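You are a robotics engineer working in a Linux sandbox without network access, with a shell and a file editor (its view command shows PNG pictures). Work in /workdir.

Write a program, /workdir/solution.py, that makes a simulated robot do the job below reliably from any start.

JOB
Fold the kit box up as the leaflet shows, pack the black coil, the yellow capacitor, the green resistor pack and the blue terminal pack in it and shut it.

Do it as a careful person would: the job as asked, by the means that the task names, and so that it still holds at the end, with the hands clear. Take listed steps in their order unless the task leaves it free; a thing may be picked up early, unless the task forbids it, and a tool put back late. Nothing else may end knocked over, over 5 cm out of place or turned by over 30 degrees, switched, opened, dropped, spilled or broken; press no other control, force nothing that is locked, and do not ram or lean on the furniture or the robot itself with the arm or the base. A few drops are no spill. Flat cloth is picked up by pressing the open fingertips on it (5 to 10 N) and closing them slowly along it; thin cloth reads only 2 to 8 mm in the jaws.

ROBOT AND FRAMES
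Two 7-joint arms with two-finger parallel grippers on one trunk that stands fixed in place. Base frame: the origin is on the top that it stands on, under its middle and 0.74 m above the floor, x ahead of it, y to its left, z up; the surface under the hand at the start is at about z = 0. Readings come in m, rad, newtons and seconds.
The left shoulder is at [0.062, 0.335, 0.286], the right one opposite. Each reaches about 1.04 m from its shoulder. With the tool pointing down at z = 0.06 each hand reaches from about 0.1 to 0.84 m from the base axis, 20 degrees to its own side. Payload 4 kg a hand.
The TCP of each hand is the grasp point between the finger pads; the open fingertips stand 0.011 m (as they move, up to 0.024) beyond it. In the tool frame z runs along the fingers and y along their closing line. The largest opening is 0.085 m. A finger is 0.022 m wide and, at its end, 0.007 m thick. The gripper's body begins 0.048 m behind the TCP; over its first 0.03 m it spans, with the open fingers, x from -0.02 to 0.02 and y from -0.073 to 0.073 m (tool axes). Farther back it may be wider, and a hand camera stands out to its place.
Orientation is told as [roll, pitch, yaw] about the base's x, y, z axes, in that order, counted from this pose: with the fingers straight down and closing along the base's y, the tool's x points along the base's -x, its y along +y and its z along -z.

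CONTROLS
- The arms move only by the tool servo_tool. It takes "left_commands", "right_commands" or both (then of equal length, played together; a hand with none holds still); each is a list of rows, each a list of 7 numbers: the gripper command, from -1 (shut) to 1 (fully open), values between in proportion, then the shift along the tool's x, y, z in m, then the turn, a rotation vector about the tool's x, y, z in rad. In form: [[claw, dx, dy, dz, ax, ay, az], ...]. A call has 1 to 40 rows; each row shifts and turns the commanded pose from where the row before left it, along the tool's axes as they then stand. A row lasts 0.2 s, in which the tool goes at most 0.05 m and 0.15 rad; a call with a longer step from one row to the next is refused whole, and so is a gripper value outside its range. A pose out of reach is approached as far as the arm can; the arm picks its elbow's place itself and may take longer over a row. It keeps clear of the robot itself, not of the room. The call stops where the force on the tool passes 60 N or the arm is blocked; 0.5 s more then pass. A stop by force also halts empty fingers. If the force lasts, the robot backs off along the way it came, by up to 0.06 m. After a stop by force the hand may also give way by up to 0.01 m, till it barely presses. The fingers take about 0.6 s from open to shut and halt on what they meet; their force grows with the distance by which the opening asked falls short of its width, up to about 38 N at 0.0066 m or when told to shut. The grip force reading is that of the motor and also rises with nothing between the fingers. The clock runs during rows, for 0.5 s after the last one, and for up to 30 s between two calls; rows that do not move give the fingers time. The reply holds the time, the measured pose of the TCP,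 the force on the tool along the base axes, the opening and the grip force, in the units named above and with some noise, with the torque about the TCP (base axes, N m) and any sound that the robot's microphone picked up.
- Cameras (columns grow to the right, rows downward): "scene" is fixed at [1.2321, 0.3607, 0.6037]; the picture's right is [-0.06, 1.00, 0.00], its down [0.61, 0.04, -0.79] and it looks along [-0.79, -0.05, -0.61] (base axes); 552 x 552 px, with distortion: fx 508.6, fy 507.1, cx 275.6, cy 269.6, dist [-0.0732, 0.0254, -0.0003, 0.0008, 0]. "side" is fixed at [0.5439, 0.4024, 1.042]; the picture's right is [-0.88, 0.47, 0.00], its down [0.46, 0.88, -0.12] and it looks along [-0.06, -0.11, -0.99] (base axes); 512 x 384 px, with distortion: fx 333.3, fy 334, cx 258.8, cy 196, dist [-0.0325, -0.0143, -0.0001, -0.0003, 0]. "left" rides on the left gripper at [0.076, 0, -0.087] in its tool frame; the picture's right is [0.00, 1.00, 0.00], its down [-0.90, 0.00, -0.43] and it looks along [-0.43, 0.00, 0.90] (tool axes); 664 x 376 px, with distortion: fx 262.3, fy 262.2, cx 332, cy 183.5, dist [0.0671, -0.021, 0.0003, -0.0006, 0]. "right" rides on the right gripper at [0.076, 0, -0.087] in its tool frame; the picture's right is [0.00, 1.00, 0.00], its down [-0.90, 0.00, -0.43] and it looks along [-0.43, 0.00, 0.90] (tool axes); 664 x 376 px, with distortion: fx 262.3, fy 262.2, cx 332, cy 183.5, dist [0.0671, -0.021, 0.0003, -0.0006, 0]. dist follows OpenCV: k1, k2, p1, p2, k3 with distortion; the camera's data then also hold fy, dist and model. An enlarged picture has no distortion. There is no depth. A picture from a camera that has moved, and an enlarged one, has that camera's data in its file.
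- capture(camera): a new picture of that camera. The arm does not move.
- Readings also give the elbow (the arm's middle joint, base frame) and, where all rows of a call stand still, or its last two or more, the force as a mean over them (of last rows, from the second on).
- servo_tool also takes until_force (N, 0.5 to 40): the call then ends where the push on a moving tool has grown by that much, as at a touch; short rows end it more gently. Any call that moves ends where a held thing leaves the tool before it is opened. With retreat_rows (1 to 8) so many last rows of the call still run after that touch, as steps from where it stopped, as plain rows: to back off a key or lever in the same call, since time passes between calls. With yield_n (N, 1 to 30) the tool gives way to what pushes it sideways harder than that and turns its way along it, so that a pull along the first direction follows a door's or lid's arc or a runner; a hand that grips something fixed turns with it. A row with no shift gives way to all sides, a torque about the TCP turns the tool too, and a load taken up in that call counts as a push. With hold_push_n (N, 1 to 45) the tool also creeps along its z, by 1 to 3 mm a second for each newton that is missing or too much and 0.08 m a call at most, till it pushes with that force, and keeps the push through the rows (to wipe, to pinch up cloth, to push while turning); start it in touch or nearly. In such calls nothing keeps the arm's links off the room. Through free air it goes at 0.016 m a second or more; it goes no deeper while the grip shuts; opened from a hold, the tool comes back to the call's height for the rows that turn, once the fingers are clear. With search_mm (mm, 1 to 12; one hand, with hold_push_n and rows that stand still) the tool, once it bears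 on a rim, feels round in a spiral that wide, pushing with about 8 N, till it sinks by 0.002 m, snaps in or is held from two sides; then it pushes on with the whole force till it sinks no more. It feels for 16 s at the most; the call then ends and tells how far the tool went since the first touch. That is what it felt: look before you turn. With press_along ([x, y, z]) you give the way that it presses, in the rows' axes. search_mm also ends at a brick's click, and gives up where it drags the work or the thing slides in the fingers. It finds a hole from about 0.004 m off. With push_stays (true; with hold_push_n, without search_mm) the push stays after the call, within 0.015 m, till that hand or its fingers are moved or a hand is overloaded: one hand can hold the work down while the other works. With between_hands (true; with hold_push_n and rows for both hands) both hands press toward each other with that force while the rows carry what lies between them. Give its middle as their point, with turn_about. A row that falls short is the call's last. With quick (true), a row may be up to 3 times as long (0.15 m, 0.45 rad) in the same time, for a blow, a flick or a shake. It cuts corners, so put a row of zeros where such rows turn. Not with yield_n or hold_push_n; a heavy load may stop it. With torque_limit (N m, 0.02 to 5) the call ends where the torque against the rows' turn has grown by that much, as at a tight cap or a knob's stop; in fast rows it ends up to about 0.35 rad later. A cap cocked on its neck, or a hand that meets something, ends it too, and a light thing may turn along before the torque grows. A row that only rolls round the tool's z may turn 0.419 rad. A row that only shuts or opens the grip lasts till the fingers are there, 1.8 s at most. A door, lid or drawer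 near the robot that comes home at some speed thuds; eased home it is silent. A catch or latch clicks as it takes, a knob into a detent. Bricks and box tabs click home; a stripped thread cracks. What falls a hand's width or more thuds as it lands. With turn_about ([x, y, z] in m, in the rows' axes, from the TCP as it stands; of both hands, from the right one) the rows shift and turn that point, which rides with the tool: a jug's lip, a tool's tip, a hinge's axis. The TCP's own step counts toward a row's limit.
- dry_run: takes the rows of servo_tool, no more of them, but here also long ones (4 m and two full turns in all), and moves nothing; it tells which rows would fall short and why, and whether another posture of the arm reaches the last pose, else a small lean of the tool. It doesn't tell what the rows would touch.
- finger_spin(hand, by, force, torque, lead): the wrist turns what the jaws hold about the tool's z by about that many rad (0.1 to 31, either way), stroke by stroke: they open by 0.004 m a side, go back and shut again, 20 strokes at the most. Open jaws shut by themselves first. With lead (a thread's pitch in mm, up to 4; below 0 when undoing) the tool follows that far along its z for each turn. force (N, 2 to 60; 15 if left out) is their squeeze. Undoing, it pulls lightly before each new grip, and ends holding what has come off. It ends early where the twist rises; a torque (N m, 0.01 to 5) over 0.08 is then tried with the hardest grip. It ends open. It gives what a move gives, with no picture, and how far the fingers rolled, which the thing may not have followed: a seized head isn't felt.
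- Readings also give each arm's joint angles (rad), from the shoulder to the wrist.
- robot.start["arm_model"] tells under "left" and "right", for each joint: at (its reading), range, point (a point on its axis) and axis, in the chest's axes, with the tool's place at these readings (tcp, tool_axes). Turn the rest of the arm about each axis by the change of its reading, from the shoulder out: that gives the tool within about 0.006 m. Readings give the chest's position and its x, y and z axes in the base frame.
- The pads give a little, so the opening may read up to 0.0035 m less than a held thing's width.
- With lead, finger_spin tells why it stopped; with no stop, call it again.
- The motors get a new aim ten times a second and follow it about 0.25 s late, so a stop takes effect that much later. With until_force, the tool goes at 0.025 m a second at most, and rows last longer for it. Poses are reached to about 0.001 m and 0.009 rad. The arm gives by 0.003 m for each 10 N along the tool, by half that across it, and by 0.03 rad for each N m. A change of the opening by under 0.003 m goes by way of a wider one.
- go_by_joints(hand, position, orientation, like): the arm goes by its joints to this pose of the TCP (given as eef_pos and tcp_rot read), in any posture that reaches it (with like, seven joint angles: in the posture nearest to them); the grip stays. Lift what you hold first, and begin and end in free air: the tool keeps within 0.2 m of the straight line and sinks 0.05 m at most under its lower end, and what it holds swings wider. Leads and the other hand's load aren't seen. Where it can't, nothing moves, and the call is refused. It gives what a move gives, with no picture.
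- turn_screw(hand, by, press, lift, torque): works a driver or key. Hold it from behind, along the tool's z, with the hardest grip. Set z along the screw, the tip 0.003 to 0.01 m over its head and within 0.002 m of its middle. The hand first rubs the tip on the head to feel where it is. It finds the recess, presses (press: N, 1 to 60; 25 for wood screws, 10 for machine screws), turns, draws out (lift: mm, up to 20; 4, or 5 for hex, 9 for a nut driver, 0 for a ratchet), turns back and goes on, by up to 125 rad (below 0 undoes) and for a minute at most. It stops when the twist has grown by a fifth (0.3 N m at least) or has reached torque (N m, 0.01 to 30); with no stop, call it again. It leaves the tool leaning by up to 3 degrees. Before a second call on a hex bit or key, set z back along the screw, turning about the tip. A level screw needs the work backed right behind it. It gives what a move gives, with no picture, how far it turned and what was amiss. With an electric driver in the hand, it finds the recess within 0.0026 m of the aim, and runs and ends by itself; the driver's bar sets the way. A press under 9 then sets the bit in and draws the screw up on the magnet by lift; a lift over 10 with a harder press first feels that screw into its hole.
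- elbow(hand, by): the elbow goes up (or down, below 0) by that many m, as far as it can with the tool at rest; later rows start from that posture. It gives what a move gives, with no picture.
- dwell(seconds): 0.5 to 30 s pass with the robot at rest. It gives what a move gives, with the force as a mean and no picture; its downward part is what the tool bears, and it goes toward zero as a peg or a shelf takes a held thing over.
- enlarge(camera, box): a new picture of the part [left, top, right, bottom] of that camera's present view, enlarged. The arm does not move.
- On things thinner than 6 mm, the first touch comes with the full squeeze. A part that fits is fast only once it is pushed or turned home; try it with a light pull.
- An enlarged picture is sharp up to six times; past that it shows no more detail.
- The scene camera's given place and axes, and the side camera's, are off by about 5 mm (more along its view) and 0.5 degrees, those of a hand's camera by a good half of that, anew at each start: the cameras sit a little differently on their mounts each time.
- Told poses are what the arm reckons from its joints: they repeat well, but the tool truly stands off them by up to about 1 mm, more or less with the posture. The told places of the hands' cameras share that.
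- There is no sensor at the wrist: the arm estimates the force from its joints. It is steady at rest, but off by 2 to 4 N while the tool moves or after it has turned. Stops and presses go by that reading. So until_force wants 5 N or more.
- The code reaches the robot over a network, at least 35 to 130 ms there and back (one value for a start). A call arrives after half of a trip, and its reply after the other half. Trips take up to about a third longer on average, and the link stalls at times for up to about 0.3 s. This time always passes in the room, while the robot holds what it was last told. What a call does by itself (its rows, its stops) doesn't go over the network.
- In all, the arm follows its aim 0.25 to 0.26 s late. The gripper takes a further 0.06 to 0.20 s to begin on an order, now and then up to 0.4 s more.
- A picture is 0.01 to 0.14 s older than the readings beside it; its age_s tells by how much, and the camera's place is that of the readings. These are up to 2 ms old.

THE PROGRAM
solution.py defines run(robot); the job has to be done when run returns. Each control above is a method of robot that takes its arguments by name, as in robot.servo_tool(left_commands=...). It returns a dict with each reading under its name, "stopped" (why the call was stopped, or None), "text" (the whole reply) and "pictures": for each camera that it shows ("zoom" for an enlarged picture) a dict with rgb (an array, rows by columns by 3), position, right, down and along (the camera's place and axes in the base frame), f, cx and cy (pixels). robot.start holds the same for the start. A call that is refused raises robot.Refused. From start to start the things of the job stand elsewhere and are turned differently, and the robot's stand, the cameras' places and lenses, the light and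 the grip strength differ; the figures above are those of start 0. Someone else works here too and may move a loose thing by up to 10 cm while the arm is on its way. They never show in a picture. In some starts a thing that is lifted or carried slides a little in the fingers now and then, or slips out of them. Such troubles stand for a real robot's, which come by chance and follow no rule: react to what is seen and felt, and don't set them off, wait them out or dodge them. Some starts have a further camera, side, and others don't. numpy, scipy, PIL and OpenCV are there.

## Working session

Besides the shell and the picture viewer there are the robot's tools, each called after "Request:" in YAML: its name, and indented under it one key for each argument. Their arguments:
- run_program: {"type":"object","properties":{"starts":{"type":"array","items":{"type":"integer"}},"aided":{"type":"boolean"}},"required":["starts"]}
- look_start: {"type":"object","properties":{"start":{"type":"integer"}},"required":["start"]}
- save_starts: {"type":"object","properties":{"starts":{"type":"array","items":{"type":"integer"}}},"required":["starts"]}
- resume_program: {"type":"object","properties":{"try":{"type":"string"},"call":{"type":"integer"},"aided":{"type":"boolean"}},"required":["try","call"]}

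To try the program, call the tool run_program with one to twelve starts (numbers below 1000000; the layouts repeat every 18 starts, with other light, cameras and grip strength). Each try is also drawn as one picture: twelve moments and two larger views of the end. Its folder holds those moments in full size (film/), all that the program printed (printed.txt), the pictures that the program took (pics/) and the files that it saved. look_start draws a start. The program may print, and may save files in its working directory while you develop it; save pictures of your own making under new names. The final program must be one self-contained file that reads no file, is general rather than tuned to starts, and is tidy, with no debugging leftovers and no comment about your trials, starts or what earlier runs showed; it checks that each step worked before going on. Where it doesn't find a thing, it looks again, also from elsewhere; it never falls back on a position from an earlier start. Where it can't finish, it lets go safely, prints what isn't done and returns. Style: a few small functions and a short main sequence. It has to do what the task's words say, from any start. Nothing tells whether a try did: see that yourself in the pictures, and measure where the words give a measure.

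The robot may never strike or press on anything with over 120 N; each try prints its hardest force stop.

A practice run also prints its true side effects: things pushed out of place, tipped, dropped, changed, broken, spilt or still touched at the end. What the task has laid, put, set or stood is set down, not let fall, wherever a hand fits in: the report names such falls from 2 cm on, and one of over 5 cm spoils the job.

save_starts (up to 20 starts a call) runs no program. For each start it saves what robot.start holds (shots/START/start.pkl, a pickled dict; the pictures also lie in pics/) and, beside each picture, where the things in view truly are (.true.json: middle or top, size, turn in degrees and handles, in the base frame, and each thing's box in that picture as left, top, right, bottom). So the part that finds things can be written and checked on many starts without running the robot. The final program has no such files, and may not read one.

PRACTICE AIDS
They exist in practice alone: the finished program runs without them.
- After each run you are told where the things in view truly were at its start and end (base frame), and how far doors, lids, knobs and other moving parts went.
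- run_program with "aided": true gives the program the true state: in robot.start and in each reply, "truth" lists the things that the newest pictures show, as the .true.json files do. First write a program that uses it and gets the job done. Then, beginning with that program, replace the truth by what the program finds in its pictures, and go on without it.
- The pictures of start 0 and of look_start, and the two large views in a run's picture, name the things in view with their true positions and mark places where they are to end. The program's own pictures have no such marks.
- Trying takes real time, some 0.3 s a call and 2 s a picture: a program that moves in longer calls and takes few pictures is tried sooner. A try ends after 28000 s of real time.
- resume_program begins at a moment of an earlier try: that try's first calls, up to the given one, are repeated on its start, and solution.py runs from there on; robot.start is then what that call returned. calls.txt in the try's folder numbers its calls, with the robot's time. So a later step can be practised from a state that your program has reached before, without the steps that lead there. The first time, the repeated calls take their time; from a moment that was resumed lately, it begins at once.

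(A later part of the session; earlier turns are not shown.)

```bash
cd /workdir; cat runs/035_start0/log.txt | cut -c1-230
```

```text
[1]    see box [0.04, 0.69] err -8.7 4.4 0.4  
[2] 2s look_round:3 L85 F0,1,-0 R85 F-0,1,-0 | 
[3] 12s look_round:5 L85 F1,-2,-5 R85 F-0,-0,-0 | 
[4] 20s look_round:5 L85 F0,-1,-4 R85 F2,3,2 | 
[7] 24s look_round:7 L85 F2,-0,-4 R85 F0,1,3 | 
[10]    see box [0.86] err 0.7 0.1 0.2  
[11]    see box [0.85] err 0.7 0.2 0.2  
[11]    see black [0.0, 0.71] err -0.6 2.1 -0.0 
[11]    see yello [0.01, 0.67] err -1.7 1.5 0.1 
[11]    see green [0.0, 0.87] err -1.4 2.6 -0.8 
[11]    see blue [0.0, 0.74] err -2.0 0.6 0.4 
[12] 30s hover:4 L0 F-0,-1,-3 R0 F-1,0,1 | 
[15]    see box [0.74] err 1.6 0.0 0.2  
[16]    see black [0.91] err -1.0 1.6 0.0 
[16]    see yello [0.74] err -2.5 0.9 2.9 
[16]    see green [0.98] err -2.0 2.2 -0.3 
[16]    see blue [0.89] err -2.2 0.8 0.5 
[17] 34s take:5 L85 F1,-2,-6 R0 F2,3,3 | 
[19]    see yello [0.9] err -0.9 0.4 0.2 
[20] 39s take:15 L32 F2,-2,-6 R0 F1,4,2 | 
[21] 42s carry:9 L32 F2,-2,-5 R0 F2,4,2 | yello(631,-30,43 y-32 t0)
[22] 43s carry:12 L32 F0,-2,-3 R0 F2,4,2 | yello(631,-30,11 y-32 t0)
[23] 45s carry:14 L40 F1,-2,-6 R0 F2,4,2 | 
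[24] 47s rise:3 L40 F1,-2,-5 R0 F1,4,2 | 
[25] 50s hover:4 L0 F1,-3,-3 R0 F0,1,1 | 
[28]    see box [0.77] err 1.3 -0.0 0.2  
[29]    see black [0.93] err -1.0 1.6 -0.0 
[29]    see yello [0.46, 0.54] err -1.5 1.8 -13.7 
[29]    see green [0.98] err -2.0 2.2 -0.5 
[29]    see blue [0.89] err -2.1 0.9 0.5 
[30] 53s slide:9 L0 F-1,-1,6 R0 F-1,-0,9 | 
[31] 57s slide:10 L0 F3,0,4 R0 F4,2,7 | box(457,218,2 y-11 t0)
[32] 58s slide:11 L0 F1,-2,-5 R0 F1,4,0 | 
[33] 60s hover:4 L0 F0,-2,-4 R0 F2,2,3 | 
[36]    see box [0.74] err 2.3 -0.4 0.2  
[37]    see black [0.91] err -1.1 1.6 0.0 
[37]    see yello [0.53] err -1.0 1.7 -12.8 
[37]    see green [0.98] err -2.0 2.1 -0.4 
[37]    see blue [0.89] err -2.2 0.9 0.6 
[38] 63s slide:9 L0 F-3,-2,7 R0 F-2,-0,11 | 
[39] 66s slide:10 L0 F2,0,4 R0 F4,4,8 | box(464,201,2 y-9 t0)
[40] 67s slide:11 L0 F0,-1,-5 R0 F2,3,2 | 
[41] 69s hover:4 L0 F1,-2,-4 R0 F-1,2,1 | 
[44]    see box [0.73] err 1.9 0.1 0.1  
[45]    see black [0.91] err -1.2 1.6 0.0 
[45]    see yello [0.47, 0.46] err -1.1 1.4 -12.4 
[45]    see green [0.98] err -2.0 2.1 -0.4 
[45]    see blue [0.89] err -2.2 0.9 0.4 
[46] 72s slide:9 L0 F-2,-2,5 R0 F-2,-1,9 | 
[47] 74s slide:10 L0 F6,-1,2 R0 F1,4,8 | box(468,195,2 y-8 t0)
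[48] 75s slide:11 L0 F1,-2,-4 R0 F2,2,1 | 
[49] 77s hover:4 L0 F1,-1,-4 R0 F1,2,2 | 
[52]    see box [0.73] err 1.6 0.6 0.1  
[53]    see black [0.91] err -1.0 1.6 -0.0 
[53]    see yello [0.46, 0.43] err -0.6 -1.5 -2.1 
[53]    see green [0.96] err -2.0 2.1 -0.4 
[53]    see blue [0.87] err -2.2 0.9 0.5 
[54] 80s slide:9 L0 F-2,-1,7 R0 F-1,-1,10 | 
[55] 82s slide:10 L0 F3,1,2 R0 F-3,3,10 | box(468,192,2 y-7 t0)
[56] 84s slide:11 L0 F1,-3,-4 R0 F2,2,1 | 
[57] 85s hover:4 L0 F1,-2,-5 R0 F1,1,2 | 
[60]    see box [0.74] err 1.8 -0.2 0.2  
[61]    see black [0.93] err -1.0 1.6 0.0 
[61]    see yello [0.46, 0.45] err -0.5 -1.7 0.0 
[61]    see green [0.96] err -2.0 2.1 -0.4 
[61]    see blue [0.87] err -2.3 0.9 0.5 
[62] 88s slide:9 L0 F-1,-0,6 R0 F-2,-1,10 | 
[63] 91s slide:10 L0 F3,4,5 R0 F-3,2,10 | 
[64] 92s slide:11 L0 F1,-1,-6 R0 F0,4,3 | 
[65] 93s hover:4 L0 F1,0,-5 R0 F0,3,2 | 
[68]    see box [0.73] err 2.0 -0.0 0.2  
[69]    see black [0.91] err -0.9 1.6 -0.0 
[69]    see yello [0.46, 0.46] err -0.5 -1.5 0.4 
[69]    see green [0.96] err -2.0 2.1 -0.4 
[69]    see blue [0.89] err -2.3 1.0 0.4 
[70] 98s pinned:2 L0 F1,-3,-5 R42 F-3,-3,24 | 
[73]    see box [0.59] err 1.5 -0.1 0.5  
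[74] 101s hook:3 L0 F2,8,-1 R52 F-3,-2,23 | 
[75] 104s hook:8 L0 F1,-1,-5 R52 F-2,-5,22 | ls=22
[76] 109s bend_side:3 L0 F0,-2,-5 R52 F-2,-4,22 | ls=74 lbe=-10 lfe=-10
[77] 110s pinned:8 L0 F0,-2,-5 R61 F1,2,-0 | 
[78] 112s hover:4 L0 F0,-1,-4 R0 F2,1,0 | 
[81]    see box [0.64] err 3.0 0.3 0.2 ls 81/74 lfe 0/-10 lbe 0/-10 
[81]    see box [0.67] err 3.0 0.4 0.3 ls 117/74 lfe 0/-10 lbe 0/-10 
[82] 116s pinned:2 L52 F-4,-2,27 R0 F1,1,2 | 
[85]    see box [0.64] err 2.1 -0.0 0.2 ls 117/74 lfe 0/-10 lbe 0/-10 
[86] 119s hook:3 L52 F-4,-2,27 R0 F-2,-8,8 | 
[87] 122s hook:8 L52 F-3,1,26 R0 F0,2,2 | rs=22
[88] 127s bend_side:3 L52 F-3,2,25 R0 F1,2,1 | rs=74 rbe=-11 rfe=-11
[89] 129s pinned:8 L60 F1,-1,-5 R0 F3,2,2 | 
[90] 130s hover:4 L0 F0,-3,-5 R0 F-0,1,1 | 
[93]    see box [0.57] err 3.7 0.9 0.2 ls 119/74 lfe 0/-10 lbe 0/-10 rfe 0/-11 rbe 0/-11 
[93]    see box [0.55] err 3.7 1.0 0.2 ls 121/74 lfe 0/-10 lbe 0/-10 rfe 0/-11 rbe 0/-11 
[94] 134s pinned:2 L0 F1,-2,-4 R52 F-3,-4,23 | 
[97]    see box [0.49, 0.51] err 0.6 1.2 0.2 ls 121/74 lfe 0/-10 lbe 0/-10 rfe 0/-11 rbe 0/-11 
[98] 141s bend_ears:8 L0 F1,-3,-4 R52 F-1,-5,23 | lbe=83 ls=68
[99] 147s bend_ears:8 L0 F0,-2,-5 R52 F-1,-3,23 | lfe=84
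[100] 149s pinned:8 L0 F-0,-3,-4 R60 F2,3,0 | 
[101] 151s hover:4 L0 F1,-1,-4 R0 F0,1,2 | 
[104]    see box [0.54] err 4.2 -0.0 0.2 ls 119/68 rfe 0/-11 rbe 0/-11 
[104]    see box [0.55] err 4.1 -0.2 0.2 ls 119/68 rs 77/74 rfe 0/-11 rbe 0/-11 
[105] 155s pinned:2 L52 F-4,-2,27 R0 F2,1,2 | 
[108]    see box [0.54] err 3.8 -1.2 -0.3 ls 119/68 rs 78/74 rfe 0/-11 rbe 0/-11 
[109] 162s bend_ears:8 L52 F-3,-1,27 R0 F-0,3,2 | rbe=85 rs=68
[110] 169s bend_ears:8 L52 F-3,-1,27 R0 F1,2,2 | rfe=84
[111] 171s pinned:8 L60 F1,-2,-4 R0 F0,2,1 | 
[112] 172s hover:4 L0 F-1,-1,-4 R0 F1,2,2 | 
[115]    see box [0.57] err 2.9 0.2 0.2 ls 119/68 rs 70/67 
[115]    see box [0.59] err 3.0 0.4 0.2 ls 120/68 rfe 87/84 
[116] 179s raise_front:4 L0 F1,-2,-4 R3 F-4,-1,23 | rs=91
[117] 183s raise_front:6 L0 F2,-2,-5 R3 F-4,-2,23 | box(472,193,2 y-7 t0) ls=74
[120]    see box [0.69] err 1.5 0.7 0.2 ls 119/74 rfe 87/84 
[121] 186s hook:3 L0 F8,-3,-5 R3 F-4,-2,23 | 
[122] 190s hook:8 L0 F1,-3,-4 R3 F-4,-0,25 | inner=8 top=11
[123] 194s raise_front:11 L0 F2,-3,-3 R3 F-5,0,23 | inner=17 top=24 lfe=88 front=84 rfe=89
[124] 197s raise_front:13 L0 F3,-1,22 R3 F-3,-1,24 | top=69 inner=12 lfe=114 front=91 rfe=108 ls=82
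[125] 203s lock_front:11 L0 F2,-1,19 R42 F3,0,4 | rfe=103 top=82 ls=89
[126] 205s lock_front:14 L0 F2,-4,-6 R42 F2,0,5 | rfe=94 inner=15
[127] 208s lock_front:15 L0 F2,-4,-4 R34 F2,3,3 HELD | box(476,198,2 y-7 t0) rfe=89 inner=75 front=88 top=78 rs=88 lfe=89
[128] 208s lock_front:15 L0 F2,-4,-5 R30 F1,2,1 | box(475,201,3 y-7 t1) inner=78
[129] 210s lock_front:17 L0 F2,-3,-5 R9 F1,2,3 | inner=110 top=71
[130] 214s lock_front:18 L0 F1,-3,-5 R0 F-0,-3,24 heard:click, click | top=82 inner=97
[131] 215s lock_front:19 L0 F2,-4,-5 R0 F1,0,4 | 
[132] 218s hover:4 L0 F1,-2,-6 R0 F2,2,1 | 
[135]    see box [0.75] err 4.0 -0.3 0.4 front 93/90 top 90/82 inner 90/97 
[135]    see box [0.74] err 4.1 -0.2 0.4 front 93/90 top 89/82 inner 90/97 rbe 80/84 
[136] 222s tip_tray:3 L60 F1,-2,-4 R10 F2,0,3 | 
[137] 224s tip_tray:5 L60 F-0,-2,-3 R10 F2,1,0 | box(476,201,40 y-7 t24)
[140]    see box [0.52] err 7.2 0.1 0.1 front 92/90 top 89/82 inner 90/98 rbe 76/84 
[140]    see box [0.52] err 7.3 0.2 0.1 front 93/90 top 89/82 inner 90/98 rbe 76/84 
[141] 227s crease_back:7 L3 F0,-3,-2 R10 F0,2,0 | back=-6
[142] 229s crease_back:9 L3 F-3,-1,-2 R10 F2,-1,-3 | box(478,201,37 y-6 t23) lid=40 back=4
[143] 232s crease_back:9 L3 F-6,-3,1 R10 F8,1,-2 | box(480,200,40 y-7 t24) lid=23 lbe=90
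[144] 236s crease_back:10 L50 F-0,-4,-5 R10 F0,2,2 | box(476,201,40 y-6 t24) lbe=85
[147]    see box [0.85] err 1.8 1.4 0.1 top 89/82 inner 90/98 back 39/4 lid 12/23 ls 92/89 rbe 81/86 
[147]    see box [0.83] err 1.1 1.4 0.1 top 89/82 inner 90/98 back 40/4 lid 11/23 ls 92/89 lbe 82/85 rbe 83/86 
[148] 238s crease_wings_and_flap:9 L50 F0,-2,-4 R10 F2,2,2 | 
[149] 245s crease_wings_and_flap:11 L3 F-0,-2,-3 R10 F3,2,-1 | lid=12
[150] 252s crease_wings_and_flap:12 L25 F1,-1,-5 R10 F2,2,0 | rw=53
[151] 258s crease_wings_and_flap:11 L3 F-0,-2,-4 R10 F-0,-0,-1 | 
[152] 265s crease_wings_and_flap:12 L25 F2,-1,-5 R10 F1,1,0 | lw=50
[153] 270s crease_wings_and_flap:14 L3 F-1,-3,-4 R10 F2,-1,-1 | 
[154] 276s crease_wings_and_flap:15 L25 F2,-4,-5 R10 F1,0,1 | flap=42
[157]    see box [0.71] err 0.6 0.9 0.2 top 89/82 inner 90/99 back 37/4 lbe 82/85 rbe 83/86 
[157]    see box [0.72] err 1.0 0.5 0.3 top 89/82 inner 90/99 back 36/4 lid 16/12 ls 91/89 lbe 82/85 rw 56/53 rbe 83/86 
[158] 281s set_tray_down:2 L0 F2,-3,-6 R40 F3,-0,1 | box(477,202,2 y-6 t0) back=32
[159] 284s hover:4 L0 F2,-1,-3 R0 F2,3,2 | 
[162]    see box [0.69] err 0.5 0.1 0.6 top 89/81 inner 90/98 lw 54/50 ls 92/89 rw 56/53 
[162]    see box [0.68] err 0.5 0.1 0.6 top 89/81 inner 90/98 lw 54/50 ls 92/89 rw 56/53 
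[163] 289s take:5 L85 F1,-2,-6 R0 F0,3,4 | 
[165]    see black [0.52] err -2.6 1.4 -0.0 
[166] 293s take:15 L48 F2,-1,-6 R0 F0,3,3 | 
[167] 295s carry:9 L48 F2,-1,-6 R0 F1,3,2 | black(449,237,79 y-24 t0)
[168] 297s carry:12 L48 F1,-1,-4 R0 F1,3,2 | black(449,237,14 y-24 t0)
[169] 299s carry:14 L56 F1,-2,-5 R0 F1,3,3 | 
[170] 301s rise:3 L56 F1,-1,-5 R0 F1,3,3 | 
[171] 305s hover:4 L0 F1,-2,-5 R0 F3,2,2 | 
[174]    see black [0.61] err 0.3 -1.4 0.0 
[175] 309s take:5 L85 F1,-3,-5 R0 F1,2,3 | 
[177]    see yello [0.86] err -0.8 0.7 0.0 
[178] 313s take:15 L32 F1,-2,-5 R0 F1,2,2 | 
[179] 317s carry:9 L32 F2,-2,-6 R0 F0,1,3 | yello(440,172,79 y39 t0)
[180] 318s carry:12 L32 F1,-2,-4 R0 F1,2,3 | yello(441,171,14 y40 t0)
[181] 320s carry:14 L40 F2,-2,-6 R0 F0,2,2 | 
[182] 322s rise:3 L40 F3,-2,-6 R0 F0,2,2 | 
[183] 325s hover:4 L0 F1,-1,-4 R0 F-0,2,3 | 
[186]    see yello [0.51] err -2.3 -0.5 -1.2 
[187] 330s take:5 L85 F0,-2,-4 R0 F1,2,2 | 
[189]    see green [0.98] err -0.5 1.8 -0.1 
[190] 334s take:15 L66 F1,-2,-5 R0 F1,2,4 | 
[191] 337s carry:9 L66 F2,-1,-4 R0 F2,1,3 | green(509,165,78 y-141 t0)
[192] 339s carry:12 L66 F0,-1,-2 R0 F0,2,2 | green(508,164,13 y-141 t1)
[193] 341s carry:14 L74 F1,-2,-4 R0 F0,2,2 | 
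[194] 343s rise:3 L74 F1,-2,-4 R0 F1,2,2 | 
[195] 347s hover:4 L0 F1,-2,-5 R0 F0,2,1 | 
[198]    see green [0.44, 0.45] err -1.7 -1.0 -1.3 
[199] 350s take:5 L85 F3,-2,-3 R0 F1,3,1 | 
[201]    see blue [0.95] err -0.7 0.1 0.4 
[202] 354s take:15 L44 F2,-2,-6 R0 F1,3,1 | 
[203] 357s carry:9 L44 F1,-2,-6 R0 F1,2,2 | blue(514,233,79 y-140 t0)
[204] 358s carry:12 L44 F0,-3,-6 R0 F2,3,2 | blue(515,233,14 y-140 t0)
[205] 361s carry:14 L52 F2,-2,-5 R0 F3,2,2 | 
[206] 362s rise:3 L52 F2,-2,-5 R0 F2,1,2 | 
[207] 365s hover:4 L0 F2,-2,-4 R0 F1,3,1 | 
[210]    see blue [0.29, 0.33] err 0.8 -1.0 6.5 
[213]    see box [0.7] err 0.5 0.1 0.6 top 88/81 inner 90/98 flap 38/42 lw 55/50 ls 92/89 rw 56/53 
[214] 371s tuck_wings:9 L45 F-0,-1,-4 R0 F-0,3,4 | 
[215] 374s tuck_wings:10 L45 F0,-2,-4 R0 F1,2,2 | lid=29 rbe=90 back=89 lbe=90
[216] 375s tuck_wings:11 L45 F0,-2,-4 R0 F2,1,4 | 
[217] 377s tuck_wings:12 L45 F0,-1,-4 R46 F1,3,3 | 
[218] 379s tuck_wings:14 L46 F2,6,-6 R46 F1,-5,4 | rw=101 lw=105
[219] 382s tuck_wings:14 L46 F2,3,-5 R47 F-1,-3,7 | green(511,164,12 y-140 t0) rw=106 lw=101 lid=69
[220] 383s tuck_wings:15 L45 F-0,-3,-5 R45 F3,4,2 HELD | box(477,199,2 y-5 t0) black(449,233,14 y-23 t0) yello(442,167,14 y40 t0) green(510,161,12 y-140 t0) blue(515,230,14 y-139 t0) rw=87 lw=87
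[221] 384s tuck_wings:15 L45 F1,-1,-4 R45 F4,3,4 | 
[222] 388s tuck_flap:10 L45 F0,-1,-5 R80 F-0,3,2 | 
[223] 392s tuck_flap:11 L45 F1,-2,-4 R80 F1,3,2 | 
[224] 393s tuck_flap:12 L46 F6,-2,-3 R80 F-3,2,4 | box(472,200,2 y-5 t0) black(444,234,14 y-23 t0) yello(436,168,14 y40 t0) green(505,162,12 y-140 t0) blue(510,231,14 y-140 t0) flap=84 lid=73
[225] 396s tuck_flap:13 L48 F0,1,16 R80 F-2,4,3 | lid=76
[226] 398s tuck_flap:14 L75 F1,-2,-4 R80 F-0,3,3 | flap=46 lid=81
[227] 400s tuck_flap:15 L76 F1,-3,5 R80 F-0,3,3 | flap=19 lid=88
[228] 401s tuck_flap:16 L75 F2,-1,-5 R80 F2,4,3 | flap=34
[229] 406s hover:4 L0 F1,-0,-4 R0 F2,2,2 | 
[232]    see box [0.68] err 1.0 0.7 0.2 base 90 top 90/81 inner 90/98 lid 90/87 flap 90/34 
[232]    see box [0.69] err 1.0 0.7 0.3 base 90 top 90/81 inner 90/98 lid 90/87 flap 90/34 
```

View /workdir/runs/035_start0/film.png

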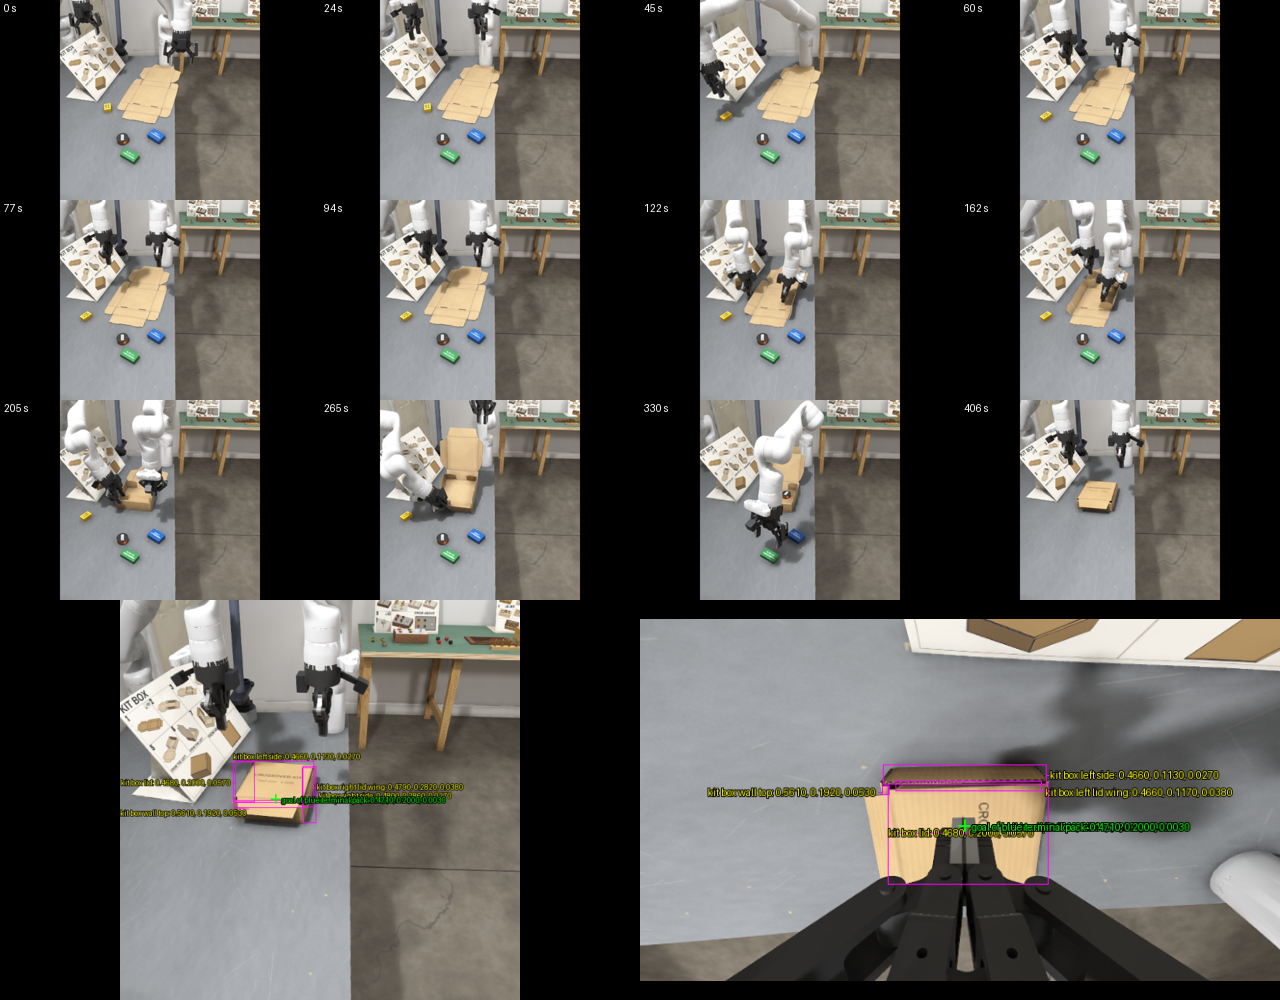

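```bash
cd /workdir; for s in 10 17; do grep -E "slide:(9|10)|take|carry" runs/035_start$s/log.txt | cut -c1-150 | head -26; echo; done; grep -A20 "tuck_wings:14" runs/035_start13/log.txt | cut -c1-200 | sed -E 's/(black|yello|green|blue)\([^)]*\)//g'; sed -n 50,87p dev/s68.py
```

```text
[17] 30s take:5 L85 F-1,1,-2 R0 F-2,2,-5 | 
[30] 49s take:15 L48 F1,0,-2 R85 F-2,2,-3 | 
[31] 52s carry:9 L48 F2,-2,-4 R85 F-2,2,-3 | black(795,134,42 y145 t0)
[32] 53s carry:12 L48 F-1,0,-3 R85 F-2,2,-4 | black(795,133,11 y145 t0)
[33] 55s carry:14 L56 F0,1,-3 R85 F-1,2,-3 | 
[40] 63s take:5 L85 F0,0,-0 R0 F-2,1,-3 | 
[43] 67s take:15 L62 F0,-1,-1 R0 F-3,2,-3 | 
[44] 72s carry:9 L62 F1,-0,-2 R0 F-2,2,-5 | blue(718,-30,27 y-118 t1)
[45] 73s carry:12 L62 F-6,4,14 R0 F-2,3,-4 | blue(720,-31,10 y-118 t0)
[46] 76s carry:14 L70 F-0,0,-2 R0 F-2,3,-4 | 
[53] 84s slide:9 L0 F-1,1,11 R0 F-2,1,3 | 
[54] 88s slide:10 L0 F2,6,15 R0 F-5,1,2 | box(348,111,2 y-156 t0)
[61] 95s slide:9 L0 F-2,1,13 R0 F-3,2,4 | 
[62] 100s slide:10 L0 F4,5,10 R0 F-5,-0,2 | box(340,109,2 y-150 t0)
[69] 107s slide:9 L0 F-2,1,14 R0 F-3,2,3 | 
[70] 112s slide:10 L0 F4,6,13 R0 F-5,-0,2 | box(338,110,2 y-145 t0)
[77] 120s slide:9 L0 F-3,1,12 R0 F-5,-0,4 | 
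[78] 125s slide:10 L0 F4,4,12 R0 F-6,2,1 | box(344,116,2 y-142 t0)
[85] 132s slide:9 L0 F-1,1,14 R0 F-4,2,2 | 
[86] 138s slide:10 L0 F2,4,11 R0 F-4,1,2 | box(348,110,2 y-140 t0)
[93] 145s slide:9 L0 F-4,0,11 R0 F-3,0,2 | 
[94] 150s slide:10 L0 F3,5,13 R0 F-5,2,2 | box(352,113,2 y-134 t0)
[101] 157s slide:9 L0 F-2,1,10 R0 F-2,0,3 | 
[102] 163s slide:10 L0 F1,5,13 R0 F-5,0,1 | box(360,111,2 y-131 t0)
[109] 170s slide:9 L0 F-3,1,13 R0 F-3,-1,2 | 
[110] 175s slide:10 L0 F4,4,11 R0 F-5,0,2 | box(361,111,2 y-126 t0)

[17] 33s take:5 L85 F6,0,0 R0 F1,5,-1 | 
[20] 37s take:15 L48 F6,-0,-3 R0 F-1,4,-1 | 
[21] 39s carry:9 L48 F8,1,-2 R0 F0,5,-0 | black(722,-17,42 y-139 t0)
[22] 40s carry:12 L48 F5,-0,-1 R0 F1,5,-0 | black(722,-18,11 y-139 t0)
[23] 43s carry:14 L56 F6,1,-1 R0 F0,4,-1 | 
[30] 50s slide:9 L0 F3,1,9 R0 F-2,2,7 | 
[31] 54s slide:10 L0 F9,-5,10 R0 F1,4,6 | box(479,190,2 y-26 t0)
[38] 61s slide:9 L0 F1,1,9 R0 F-3,1,7 | 
[39] 64s slide:10 L0 F10,-3,7 R0 F-2,2,7 | 
[46] 71s slide:9 L0 F2,-1,10 R0 F-2,2,8 | 
[47] 74s slide:10 L0 F9,-3,7 R0 F1,1,6 | box(475,190,2 y-23 t0)
[54] 80s slide:9 L0 F3,1,10 R0 F-2,3,8 | 
[55] 83s slide:10 L0 F11,2,6 R0 F-5,1,8 | 
[62] 90s slide:9 L0 F1,1,8 R0 F-3,0,8 | 
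[63] 92s slide:10 L0 F6,-5,8 R0 F-2,2,6 | box(473,190,2 y-20 t0)
[70] 99s slide:9 L0 F3,3,9 R0 F-2,3,8 | 
[71] 102s slide:10 L0 F8,-1,8 R0 F-4,1,8 | 
[78] 110s slide:9 L0 F3,1,10 R0 F-3,1,9 | 
[79] 112s slide:10 L0 F10,-1,7 R0 F-4,2,7 | box(474,190,2 y-17 t0)
[86] 118s slide:9 L0 F2,2,9 R0 F-3,-0,7 | 
[87] 120s slide:10 L0 F10,-0,5 R0 F-4,2,8 | 
[94] 126s slide:9 L0 F4,2,9 R0 F-2,1,7 | 
[95] 129s slide:10 L0 F9,-1,7 R0 F-5,3,8 | 
[102] 134s slide:9 L0 F4,-1,10 R0 F-2,1,8 | 
[103] 137s slide:10 L0 F10,1,8 R0 F-5,5,8 | 
[110] 142s slide:9 L0 F4,-0,9 R0 F-3,1,8 | 

[186] 355s tuck_wings:14 L47 F3,4,-4 R46 F4,-8,6 | box(438,184,2 y-3 t0)   rw=99 lw=105
[187] 358s tuck_wings:14 L46 F4,0,-5 R46 F3,-6,8 |   lid=69
[188] 358s tuck_wings:15 L46 F0,-6,-4 R45 F6,0,5 | box(436,181,2 y-3 t0)   rw=87 lw=87
[189] 362s tuck_flap:10 L46 F2,-7,-3 R81 F6,1,4 |  back=90
[190] 367s tuck_flap:11 L46 F4,-4,-2 R81 F7,1,4 | 
[191] 368s tuck_flap:12 L46 F8,-5,0 R81 F4,1,5 | box(432,182,2 y-3 t0)     flap=80 back=88 lid=73
[192] 370s tuck_flap:13 L48 F8,-3,15 R81 F4,1,5 | lid=80
[193] 373s tuck_flap:14 L75 F2,-5,-3 R81 F6,0,4 | flap=44
[194] 374s tuck_flap:15 L76 F2,-5,7 R81 F6,0,4 | flap=22 back=90 lid=87
[195] 376s tuck_flap:16 L75 F3,-6,-1 R81 F5,1,4 | flap=32
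[196] 381s hover:4 L0 F2,-4,-1 R0 F-3,-2,-3 | 
[199]    see box [0.61] err -0.8 1.1 0.3 base 90 top 90/83 inner 90/96 flap 90/32 
[199]    see box [0.62] err -0.9 1.1 0.4 base 90 top 90/83 inner 90/96 flap 90/32 
        g.mv(h, [P(0.1, 0), P(z + 0.012, 0), P(z + 0.003, 0)] + [P(z + 0.003, w + 0.007)] * 3)
        g.mv(h, [P(0.1, w + 0.007)])
    g.zoom(F.W(-0.06, 0, 0.08), 0.2); g.show(h)
O = Frame(A(0, 0, 0), np.eye(3))
def astride(F, sg, b, f, out=0, back=0):
    R = rot(X, sg * 30) @ rot(Y, np.clip(170 - b - f, 0, 45)) @ axes(-X, Z)
    return lid(F, b, f).at((-0.275, sg * (0.034 + out), -back), R, 0.045, -sg * Y, 0.011)
def step8(g, F):
    def push(b, f, up=0):
        L = lid(O, b, f); p = L.W(-0.316, -0.025, 0) - 0.015 * Z if b + f < 90 else L.W(-0.301, -0.025, 0)
        return F.at(p + up * Z, ori(0, -90, np.clip(b + f - 60, 0, 50) / 2), 0, dx=0.011)
    g.go(right=[push(24, 11, 0.13), push(24, 11)], left=[astride(F, 1, 86, 32, 0.1, 0.03)]); g.show('right', 'behind')
    g.mv('right', [push(*w) for w in ((32, 14), (42, 17), (52, 21), (62, 25), (70, 28), (78, 30), (86, 32))]); g.show('right', 'raised')
    g.zoom(F.W(-0.05, 0, 0.1), 0.17)
    g.mv('left', [astride(F, 1, 86, 32, 0.031, 0.03), astride(F, 1, 86, 32, 0.031)]); g.show('left')
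    g.mv('right', [push(74, 29), astride(F, -1, 86, 32, 0.031, 0.03), astride(F, -1, 86, 32, 0.031)]); g.show('right')
    def both(*ws): g.go(left=[astride(F, 1, *w) for w in ws], right=[astride(F, -1, *w) for w in ws]); g.show('left', ws[-1])
    g.zoom(F.W(-0.05, 0, 0.1), 0.17)
    both((86, 32, 0.018), (86, 32, 0.009), (86, 32))
    g.zoom(F.W(-0.05, 0, 0.1), 0.17)
    for w in ((88, 39), (89, 46), (90, 53), (90, 61), (90, 70)): both(w)
    g.zoom(F.W(-0.02, 0, 0.07), 0.15); g.show('left')
    both((90, 70, 0.012), (90, 70, 0.012, 0.015), (90, 65, 0.012, 0.03))
    g.zoom(F.W(-0.02, 0, 0.07), 0.15); g.show('left')
def step9(g, F):
    K = lambda u, z: F.at((u, 0, z), ori(0, -90, 15), 0, dx=0.011)
    T = lambda f, out=0, back=0: lid(F, 90, f).at((-0.316 + 0.05 - out, 0, -back), rot(Y, 30) @ axes(Y, Z), 0.045, X)
    g.go(right=[K(-0.02, 0.16), K(-0.105, 0.12), K(-0.105, 0.035), K(-0.094, 0.035)], left=[astride(F, 1, 90, 65, 0.012, 0.03)] * 5 + [T(71, 0.036, 0.04), T(71, 0.036)]); g.show('left')
    g.mv('left', [T(71, o) for o in (0.027, 0.018, 0.009, 0)]); g.show('left')
    g.zoom(F.W(0, 0, 0.07), 0.15)
    for f in (74, 77, 80): g.mv('left', [T(f)]); g.show('left', f)
    g.mv('left', [T(80, 0.012), T(80, 0.012, 0.04)]); g.show('left', 'off')
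    g.zoom(F.W(0, 0, 0.07), 0.15)
    P = lambda z: F.at((0.06, 0, z), ori(90), 0)
    g.mv('left', [P(0.1)] * 3)
    for z in (0.07, 0.06, 0.055, 0.05, 0.045, 0.1): g.mv('left', [P(z)] * 2); g.show('left', z)
    g.go(left=[F.at((0, 0.15, 0.25), ori(90), 0)], right=[K(-0.11, 0.035), K(-0.11, 0.2)]); g.zoom(F.W(0, 0, 0.04), 0.15); g.show('left')
    g.note(g.robot.dwell(seconds=20)); g.show('left')
```

```bash
cd /workdir; ls runs | tail -16 | tr '\n' ' '; tail -22 runs/032_start13/printed.txt | cut -c1-220; sed -n 1,40p dev/base.py | cut -c1-200; ls runs/032_start13/pics | tail
```

```text
028_start13 029_start13 030_start13 031_start13 032_start13 033_start18 033_start19 033_start21 033_start27 033_start28 033_start32 033_start35 035_start0 035_start10 035_start13 035_start17 import numpy as np, json, pickle, re
from scipy.spatial.transform import Rotation as Rot
np.set_printoptions(precision=4, suppress=True, linewidth=200)
R0 = np.diag([-1.0, 1, -1])
def A(*a): return np.array(a, float)
def unit(v): return np.asarray(v, float) / np.linalg.norm(v)
def rot(axis, deg): return Rot.from_rotvec(unit(axis) * np.radians(deg)).as_matrix()
X, Y, Z = np.eye(3)
class Rig:
    locked = False
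    def __init__(s, robot):
        s.robot = robot; s.r = robot.start; s.cmd = {}; s.op = {}; s.T = {}
        for h in ('left', 'right'):
            s.cmd[h] = s.pose(h); s.op[h] = min(0.085, s.r[h + '_opening'])
        s.note(s.r)
    def note(s, r):
        if 'left_eef_pos' in r: s.r = r
        s.now = {t['name'].replace('kit box ', ''): t for t in r.get('truth', [])}
        s.T.update(s.now)
        return r
    def pose(s, h):
        return np.array(s.r[h + '_eef_pos']), Rot.from_euler('xyz', s.r[h + '_tcp_rot']).as_matrix() @ R0
    def dense(s, h, way, step, turn):
        p, R = s.cmd[h]; op = s.op[h]; out = []
        for w in way:
            q, Q = w[0], w[1]; o = w[2] if len(w) > 2 else op
            rv = Rot.from_matrix(R.T @ Q).as_rotvec()
            n = int(max(1, np.ceil(np.linalg.norm(q - p) / step), np.ceil(np.linalg.norm(rv) / turn)))
            out += [(p + (q - p) * i / n, R @ Rot.from_rotvec(rv * i / n).as_matrix(), o) for i in range(1, n + 1)]
            p, R, op = q, Q, o
        return out
    def row(s, h, q, Q, op):
        p, R = s.cmd[h]; s.cmd[h] = (q, Q); s.op[h] = op
        return [float(np.clip(op / 0.0425 - 1, -1, 1)), *map(float, R.T @ (q - p)), *map(float, Rot.from_matrix(R.T @ Q).as_rotvec())]
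    def go(s, step=0.04, turn=0.14, left=None, right=None, **kw):
        ways = {h: s.dense(h, w or [s.cmd[h]], step, turn) for h, w in (('left', left), ('right', right)) if w or not kw}
        n = max(map(len, ways.values()))
        for w in ways.values(): w += w[-1:] * (n - len(w))
        for i in range(0, n, 40):
            r = s.note(s.robot.servo_tool(**{h + '_commands': [s.row(h, *x) for x in w[i:i + 40]] for h, w in ways.items()}, **kw))
138_zoom.json
138_zoom.png
141_zoom.json
141_zoom.png
144_zoom.json
144_zoom.png
150_zoom.json
150_zoom.png
160_zoom.json
160_zoom.png
```

```bash
cd /workdir; ls runs/032_start13; tail -24 runs/032_start13/log.txt | cut -c1-220; python3 dev/vis.py 3 420 runs/032_start13/pics/{138,141,144,150,160}_zoom.png $(ls runs/035_start0/pics/*zoom.png | tail -1)
```

```text
calls.txt
film
film.png
log.txt
pics
printed.txt
rec.bin
solution.py
[97] (88, 39) l z 171.8 err [1.8 2.  1.2] F [ 2.8  1.3 -3.3] Fo [ 3. -6.  7.] op 46.1 | 429,183,2 y85 t0 BW=88 LBE=90 LLW=108 L=39 LF=42 RBE=90 RLW=106
[98] (89, 46) l z 158.3 err [2.3 1.7 1.3] F [ 3.9  0.3 -1.7] Fo [ 3. -5.  6.] op 46.1 | 429,183,2 y85 t0 LBE=90 LLW=110 L=45 LF=42 RBE=90 RLW=106
[99] (90, 53) l z 143.3 err [2.5 1.7 1.4] F [ 3.2  2.2 -3.5] Fo [ 3. -5.  7.] op 46.4 | 429,183,2 y85 t0 LBE=90 LLW=110 L=52 LF=42 RLW=106
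[100] (90, 61) l z 126.9 err [2.5 1.6 1.5] F [ 3.6 -0.7 -2.4] Fo [ 4. -4.  6.] op 46.4 | 429,183,2 y85 t0 LLW=111 L=60 LF=42 RLW=106
[101] (90, 70) l z 106.7 err [2.5 1.7 1. ] F [ 3.2  1.6 -3.5] Fo [ 4. -5.  5.] op 46.4 | 429,183,2 y85 t0 LLW=111 L=70 LF=42 RLW=106
[102]  l z 106.7 err [2.5 1.7 1. ] F [ 3.2  1.6 -3.5] Fo [ 4. -5.  5.] op 46.4 | 429,183,2 y85 t0 LLW=111 L=70 LF=42 RLW=106
[103]    stopped: stopped in row 3 (left hand): the held thing left the tool; the commanded pose is now the measured one
[104] (90, 65, 0.012, 0.03) l z 143.5 err [ 0.3 -0.5 -0.4] F [ 0.2 -5.7 -3.8] Fo [ 4. -1.  4.] op 45.4 | 430,184,2 y85 t0 LBE=89 LLW=87 L=63 LF=42 RLW=87
[105]  l z 143.5 err [ 0.3 -0.5 -0.4] F [ 0.2 -5.7 -3.8] Fo [ 4. -1.  4.] op 45.4 | 430,184,2 y85 t0 LBE=89 LLW=87 L=63 LF=42 RLW=87
[106]  l z 123.4 err [ 0.7 -1.  -0. ] F [ 0.8 -3.6 -1.1] Fo [6. 0. 6.] op 45.4 | 431,180,2 y75 t0 BW=90 LBE=90 L=70 LF=46 RBE=90
[107]  l z 112.3 err [3.7 0.5 0.6] F [ 8.8 -1.8  0.8] Fo [3. 1. 6.] op 46.1 | 429,180,2 y75 t0 BW=88 LBE=89 L=74 LF=111 RBE=89 RLW=87
[109] 74 l z 105.4 err [ 2.6 -0.6  1.3] F [ 5.  -4.6  1.4] Fo [2. 0. 6.] op 46.1 | 429,180,2 y75 t0 BW=88 LBE=89 L=76 LF=113 RBE=89 RLW=87
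[110] 77 l z 97.4 err [ 2.5 -0.7  1. ] F [ 4.8 -6.1  0.1] Fo [3. 0. 5.] op 46.1 | 429,180,2 y75 t0 BW=88 LBE=90 L=78 LF=114 RBE=90 RLW=87
[111] 80 l z 89.7 err [ 2.3 -0.4  1.1] F [ 7.1 -4.8  0.5] Fo [ 3. -0.  6.] op 46.1 | 429,180,2 y75 t0 BW=89 LBE=90 L=81 LF=115 RBE=90
[112] off l z 130.4 err [ 1.3 -0.5  0.3] F [ 5.1 -2.1 -1.5] Fo [ 3. -0.  6.] op 45.4 | 431,180,2 y76 t0 BW=88 LBE=89 L=69 LF=89 RBE=89 RLW=87
[115]    stopped: stopped in row 2 (left hand): the held thing left the tool; the commanded pose is now the measured one
[116] 0.07 l z 95.1 err [ 0.8 -0.2  0.7] F [ 2.8 -4.1 -2.4] Fo [6. 0. 6.] op 0.0 | 432,180,2 y79 t0 BW=89 LBE=90 L=86 LF=92 RBE=90
[117] 0.06 l z 85.5 err [ 0.  -0.1  1.1] F [ 2.6 -3.2  0.8] Fo [ 6. -0.  5.] op 0.0 | 432,180,2 y79 t0 BW=89 LBE=90 L=88 LF=91 RBE=90
[118] 0.055 l z 80.8 err [ 0.2 -0.2  1.4] F [ 3.4 -4.8  0.6] Fo [ 6. -1.  5.] op 0.0 | 432,180,2 y79 t0 BW=89 LBE=90 L=90 LF=90 RBE=90
[119] 0.05 l z 75.6 err [0.6 0.  1.2] F [ 2.7 -3.2  1.2] Fo [ 6. -0.  5.] op 0.0 | 432,180,2 y79 t0 BW=89 LBE=90 L=92 LF=88 RBE=90
[120] 0.045 l z 72.1 err [ 0.7 -0.3  2.7] F [ 3.3 -3.5  3.2] Fo [ 6. -0.  5.] op 0.0 | 432,180,2 y79 t0 BW=89 LBE=90 L=93 LF=87 RBE=90
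[121] 0.1 l z 125.2 err [ 0.2 -0.4  0.8] F [ 2.6 -3.2 -1.8] Fo [ 6. -1.  5.] op 0.0 | 432,180,2 y79 t0 BW=89 LBE=90 L=93 LF=87 RBE=90
[123]  l z 275.6 err [-0.3 -0.5  1.2] F [ 2.4 -3.5 -3. ] Fo [ 6. -0.  6.] op 0.0 | 432,180,2 y79 t0 BW=89 LBE=90 LLW=88 L=93 LF=87 RBE=90 RLW=88
[124]  l z 275.0 err [ 0.  -0.9  0.6] F [ 1.8 -4.3 -1.9] Fo [ 6. -0.  7.] op 0.0 | 432,180,2 y79 t0 BW=89 LBE=90 LLW=88 L=93 LF=87 RBE=90 RLW=88
```

View /workdir/tmp/a.png

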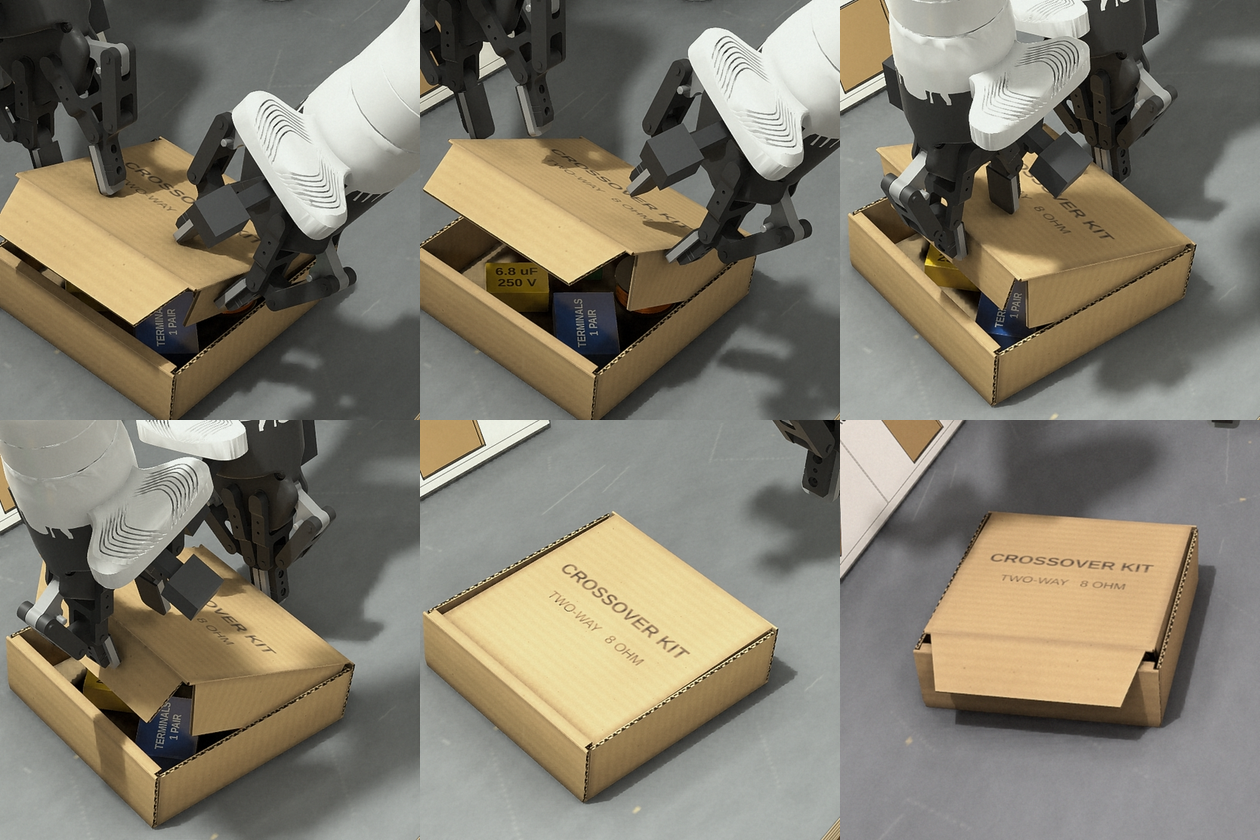

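```bash
cd /workdir; cat dev/e6.py | cut -c1-220; for s in 18 19 21 27 28 35; do tail -7 runs/033_start$s/log.txt | cut -c1-130; echo; done
```

```text
def run(robot):
    g = Rig(robot); F = Frame(*g.box())
    M = np.clip(F.W(-0.08, 0, 0), (0.35, -1, 0), (0.45, 1, 0))
    g.joints('left', M + A(0.2, 0.08, 0.3), ori(-10))
    g.note(robot.capture(camera='left'))
    g.go(left=[(M + A(0, 0.19, 0.27), ori(100))], right=[(M + A(0, -0.19, 0.34), ori(80)), (M + A(0, -0.19, 0.34), ori(-80))])
    print(g.r['left_joint angles'], g.r['right_joint angles'])
    g.note(robot.capture(camera='left')); g.note(robot.capture(camera='right')); g.note(robot.capture(camera='scene')); g.zoom(F.W(-0.06, 0, 0), 0.28)
    def st(tag):
        c, B = g.box(); G = Frame(c, B); d = F.B.T @ (G.W(-0.05, 0, 0) - F.W(-0.05, 0, 0))
        g.show('left', '%s -> %.0f %.0f %.1f' % (tag, d[0] * 1000, d[1] * 1000, np.degrees(Rot.from_matrix(F.B.T @ B).as_rotvec()[2])))
    for op, lean, z in ((0.08, 0, -0.007), (0.06, 13, -0.01)):
        F = Frame(*g.box())
        def P(z, u=0, v=0, a=0): return Frame(F.W(-0.05 + u, v, 0), rot(Z, a)).at((0, 0, z), ori(0, 0, lean), op, dx=0.008 * (lean > 0))
        g.mv('left', [P(h) for h in (0.06, 0.012, 0.006, 0.003, 0, z, z)]); st('down')
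        for w in ((0, -0.03, 0), (0, 0, 0), (0.02, 0, 0), (0, 0, 0), (0, 0, 8), (0, 0, -5)):
            g.mv('left', [P(z, *w)], step=0.015, turn=0.05); st(w)
        g.mv('left', [P(0.005, 0, 0, -5), P(0.06, 0, 0, -5)]); st('up')
[19] (0, 0, 0) -> 2 -8 -0.1 l z 21.4 err [ 2.  -5.5 10.9] F [ -2.6 -10.8  23.5] Fo [-2. -0.  4.] op 63.3 | 445,250,1 y80 t0 LS=1 R
[20] (0.02, 0, 0) -> 12 -3 0.5 l z 20.7 err [-5.6 -2.2 10.2] F [-12.   -2.8  24. ] Fo [-3.  0.  4.] op 64.4 | 455,253,2 y81 t0 FW=
[21] (0, 0, 0) -> 7 -0 0.8 l z 19.6 err [ 7.9 -2.3  9.1] F [ 7.5 -4.8 13. ] Fo [-2.  0.  4.] op 64.4 | 451,257,2 y81 t0 LS=1 RS=1
[22] (0, 0, 8) -> 6 -1 0.9 l z 18.2 err [ 4.5 -4.1  7.7] F [ 3.6 -8.5 14.6] Fo [-3.  0.  4.] op 64.8 | 450,257,2 y81 t0 LS=1 RS=1
[23] (0, 0, -5) -> 6 -1 0.8 l z 15.4 err [1.9 0.5 4.9] F [ 1.4 -1.7 10.2] Fo [-2. -0.  4.] op 65.5 | 450,257,2 y81 t0 LS=1 RS=1
[24]    stopped: stopped in row 3 (left hand): the held thing left the tool; the commanded pose is now the measured one
[25] up -> 6 -1 0.6 l z 79.6 err [-1.3  0.3 -0.9] F [-0.7 -2.6 -5.2] Fo [-3.  0.  3.] op 59.8 | 450,257,2 y81 t0 LS=1 RS=1

[19] (0, 0, 0) -> 3 -7 -0.5 l z 21.9 err [ 1.9 -8.1 11.4] F [-2.1 -7.5 21.1] Fo [3. 2. 2.] op 62.3 | 554,69,2 y80 t0 RS=1
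[20] (0.02, 0, 0) -> 15 -3 0.0 l z 20.8 err [-1.9 -3.6 10.3] F [-8.  -1.9 21.4] Fo [3. 2. 1.] op 63.3 | 566,72,2 y81 t0 RS=1
[21] (0, 0, 0) -> 6 -0 0.0 l z 19.7 err [ 6.8 -2.2  9.2] F [ 5.7 -3.4 14. ] Fo [3. 2. 1.] op 64.0 | 558,76,2 y81 t0 RS=1
[22] (0, 0, 8) -> 6 -0 0.3 l z 18.5 err [ 3.  -4.1  8. ] F [ 1.3 -3.4 14.2] Fo [2. 2. 0.] op 64.0 | 558,76,2 y81 t0 RS=1
[23] (0, 0, -5) -> 6 -0 0.3 l z 16.7 err [ 1.9 -1.8  6.2] F [-1.6 -1.6 15.4] Fo [2. 3. 0.] op 64.8 | 558,76,2 y81 t0 RS=1
[24]    stopped: stopped in row 3 (left hand): the held thing left the tool; the commanded pose is now the measured one
[25] up -> 5 1 0.3 l z 77.5 err [-2.7  2.  -3. ] F [-1.1  1.1 -2.6] Fo [1. 2. 1.] op 60.4 | 557,77,2 y81 t0 RS=1

[22] (0, 0, 8) -> 10 -3 0.0 l z 20.1 err [ 7.4 -4.5  9.6] F [ 10.6 -13.2  25.6] Fo [ 2. -1.  2.] op 64.1 | 437,257,1 y95 t0 FW=1 L
[23]    NOTE stops so far 1, the hardest at 60 N
[23] (0, 0, -5) -> 10 -3 0.0 l z 14.8 err [3.4 1.  4.3] F [ 7.7 -5.  13.9] Fo [ 2. -1.  1.] op 65.3 | 437,257,2 y95 t0 FW=1 LS=1
[24]    NOTE stops so far 1, the hardest at 60 N
[24]    stopped: stopped in row 3 (left hand): the held thing left the tool; the commanded pose is now the measured one
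[25]    NOTE stops so far 1, the hardest at 60 N
[25] up -> 8 -3 -0.1 l z 80.3 err [-1.   0.5 -0.2] F [ 3.5 -3.5 -3. ] Fo [ 2. -1.  0.] op 60.0 | 435,257,2 y95 t0 LS=1

[22] (0, 0, 8) -> 7 -5 -0.1 l z 12.4 err [ 1.4 -1.5  1.9] F [ 2.4 -9.7  7.4] Fo [-1.  0. -0.] op 64.0 | 317,162,2 y78 t0 FW=1 LS=1
[23]    NOTE stops so far 1, the hardest at 60 N
[23] (0, 0, -5) -> 7 -5 -0.1 l z 11.3 err [0.  0.8 0.8] F [  1.3 -10.1   6.2] Fo [-1. -0.  0.] op 64.0 | 317,162,2 y78 t0 FW=1 LS=
[24]    NOTE stops so far 1, the hardest at 60 N
[24]    stopped: stopped in row 3 (left hand): the held thing left the tool; the commanded pose is now the measured one
[25]    NOTE stops so far 1, the hardest at 60 N
[25] up -> 7 -5 -0.1 l z 80.5 err [-0.2 -0.2 -0. ] F [ 1.3 -7.6 -3.6] Fo [-1. -0.  0.] op 60.0 | 317,162,2 y78 t0 FW=1 LS=1 RS=1

[23] (0, 0, 8) -> 0 -3 -0.0 l z 21.2 err [-1.2 -1.1 10.7] F [-6.3  1.9 29.6] Fo [ 1.  2. -0.] op 63.1 | 358,110,1 y-74 t0 FW=1 LFE
[24]    NOTE stops so far 1, the hardest at 60 N
[24] (0, 0, -5) -> 0 -3 0.0 l z 20.1 err [ 2.3 -1.7  9.6] F [-2.2 -0.7 26. ] Fo [ 2.  2. -1.] op 63.6 | 358,110,2 y-74 t0 FW=1 LFE
[25]    NOTE stops so far 1, the hardest at 60 N
[25]    stopped: stopped in row 3 (left hand): the held thing left the tool; the commanded pose is now the measured one
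[26]    NOTE stops so far 1, the hardest at 60 N
[26] up -> 1 -4 -0.2 l z 79.6 err [-0.   0.4 -0.9] F [-0.4  0.4  2.2] Fo [ 1.  2. -0.] op 59.2 | 357,111,2 y-74 t0 FW=1 LFE=1 LS=1

[22] (0, 0, 8) -> 5 1 0.8 l z 18.9 err [ 4.8 -5.9  8.4] F [ 5.3 -5.8 18.6] Fo [-2.  4. -3.] op 63.3 | 508,190,2 y61 t0 LS=1 RS=1
[23]    NOTE stops so far 1, the hardest at 60 N
[23] (0, 0, -5) -> 4 2 0.8 l z 15.3 err [ 2.  -0.5  4.8] F [ 0.8  0.9 16. ] Fo [-2.  3. -3.] op 63.6 | 508,191,2 y61 t0 LS=1 RS=1
[24]    NOTE stops so far 1, the hardest at 60 N
[24]    stopped: stopped in row 3 (left hand): the held thing left the tool; the commanded pose is now the measured one
[25]    NOTE stops so far 1, the hardest at 60 N
[25] up -> 3 1 0.8 l z 78.3 err [-1.4 -0.1 -2.2] F [ 2.  -0.8  0.9] Fo [-2.  3. -3.] op 59.9 | 507,191,2 y61 t0 LS=1 RS=1
```

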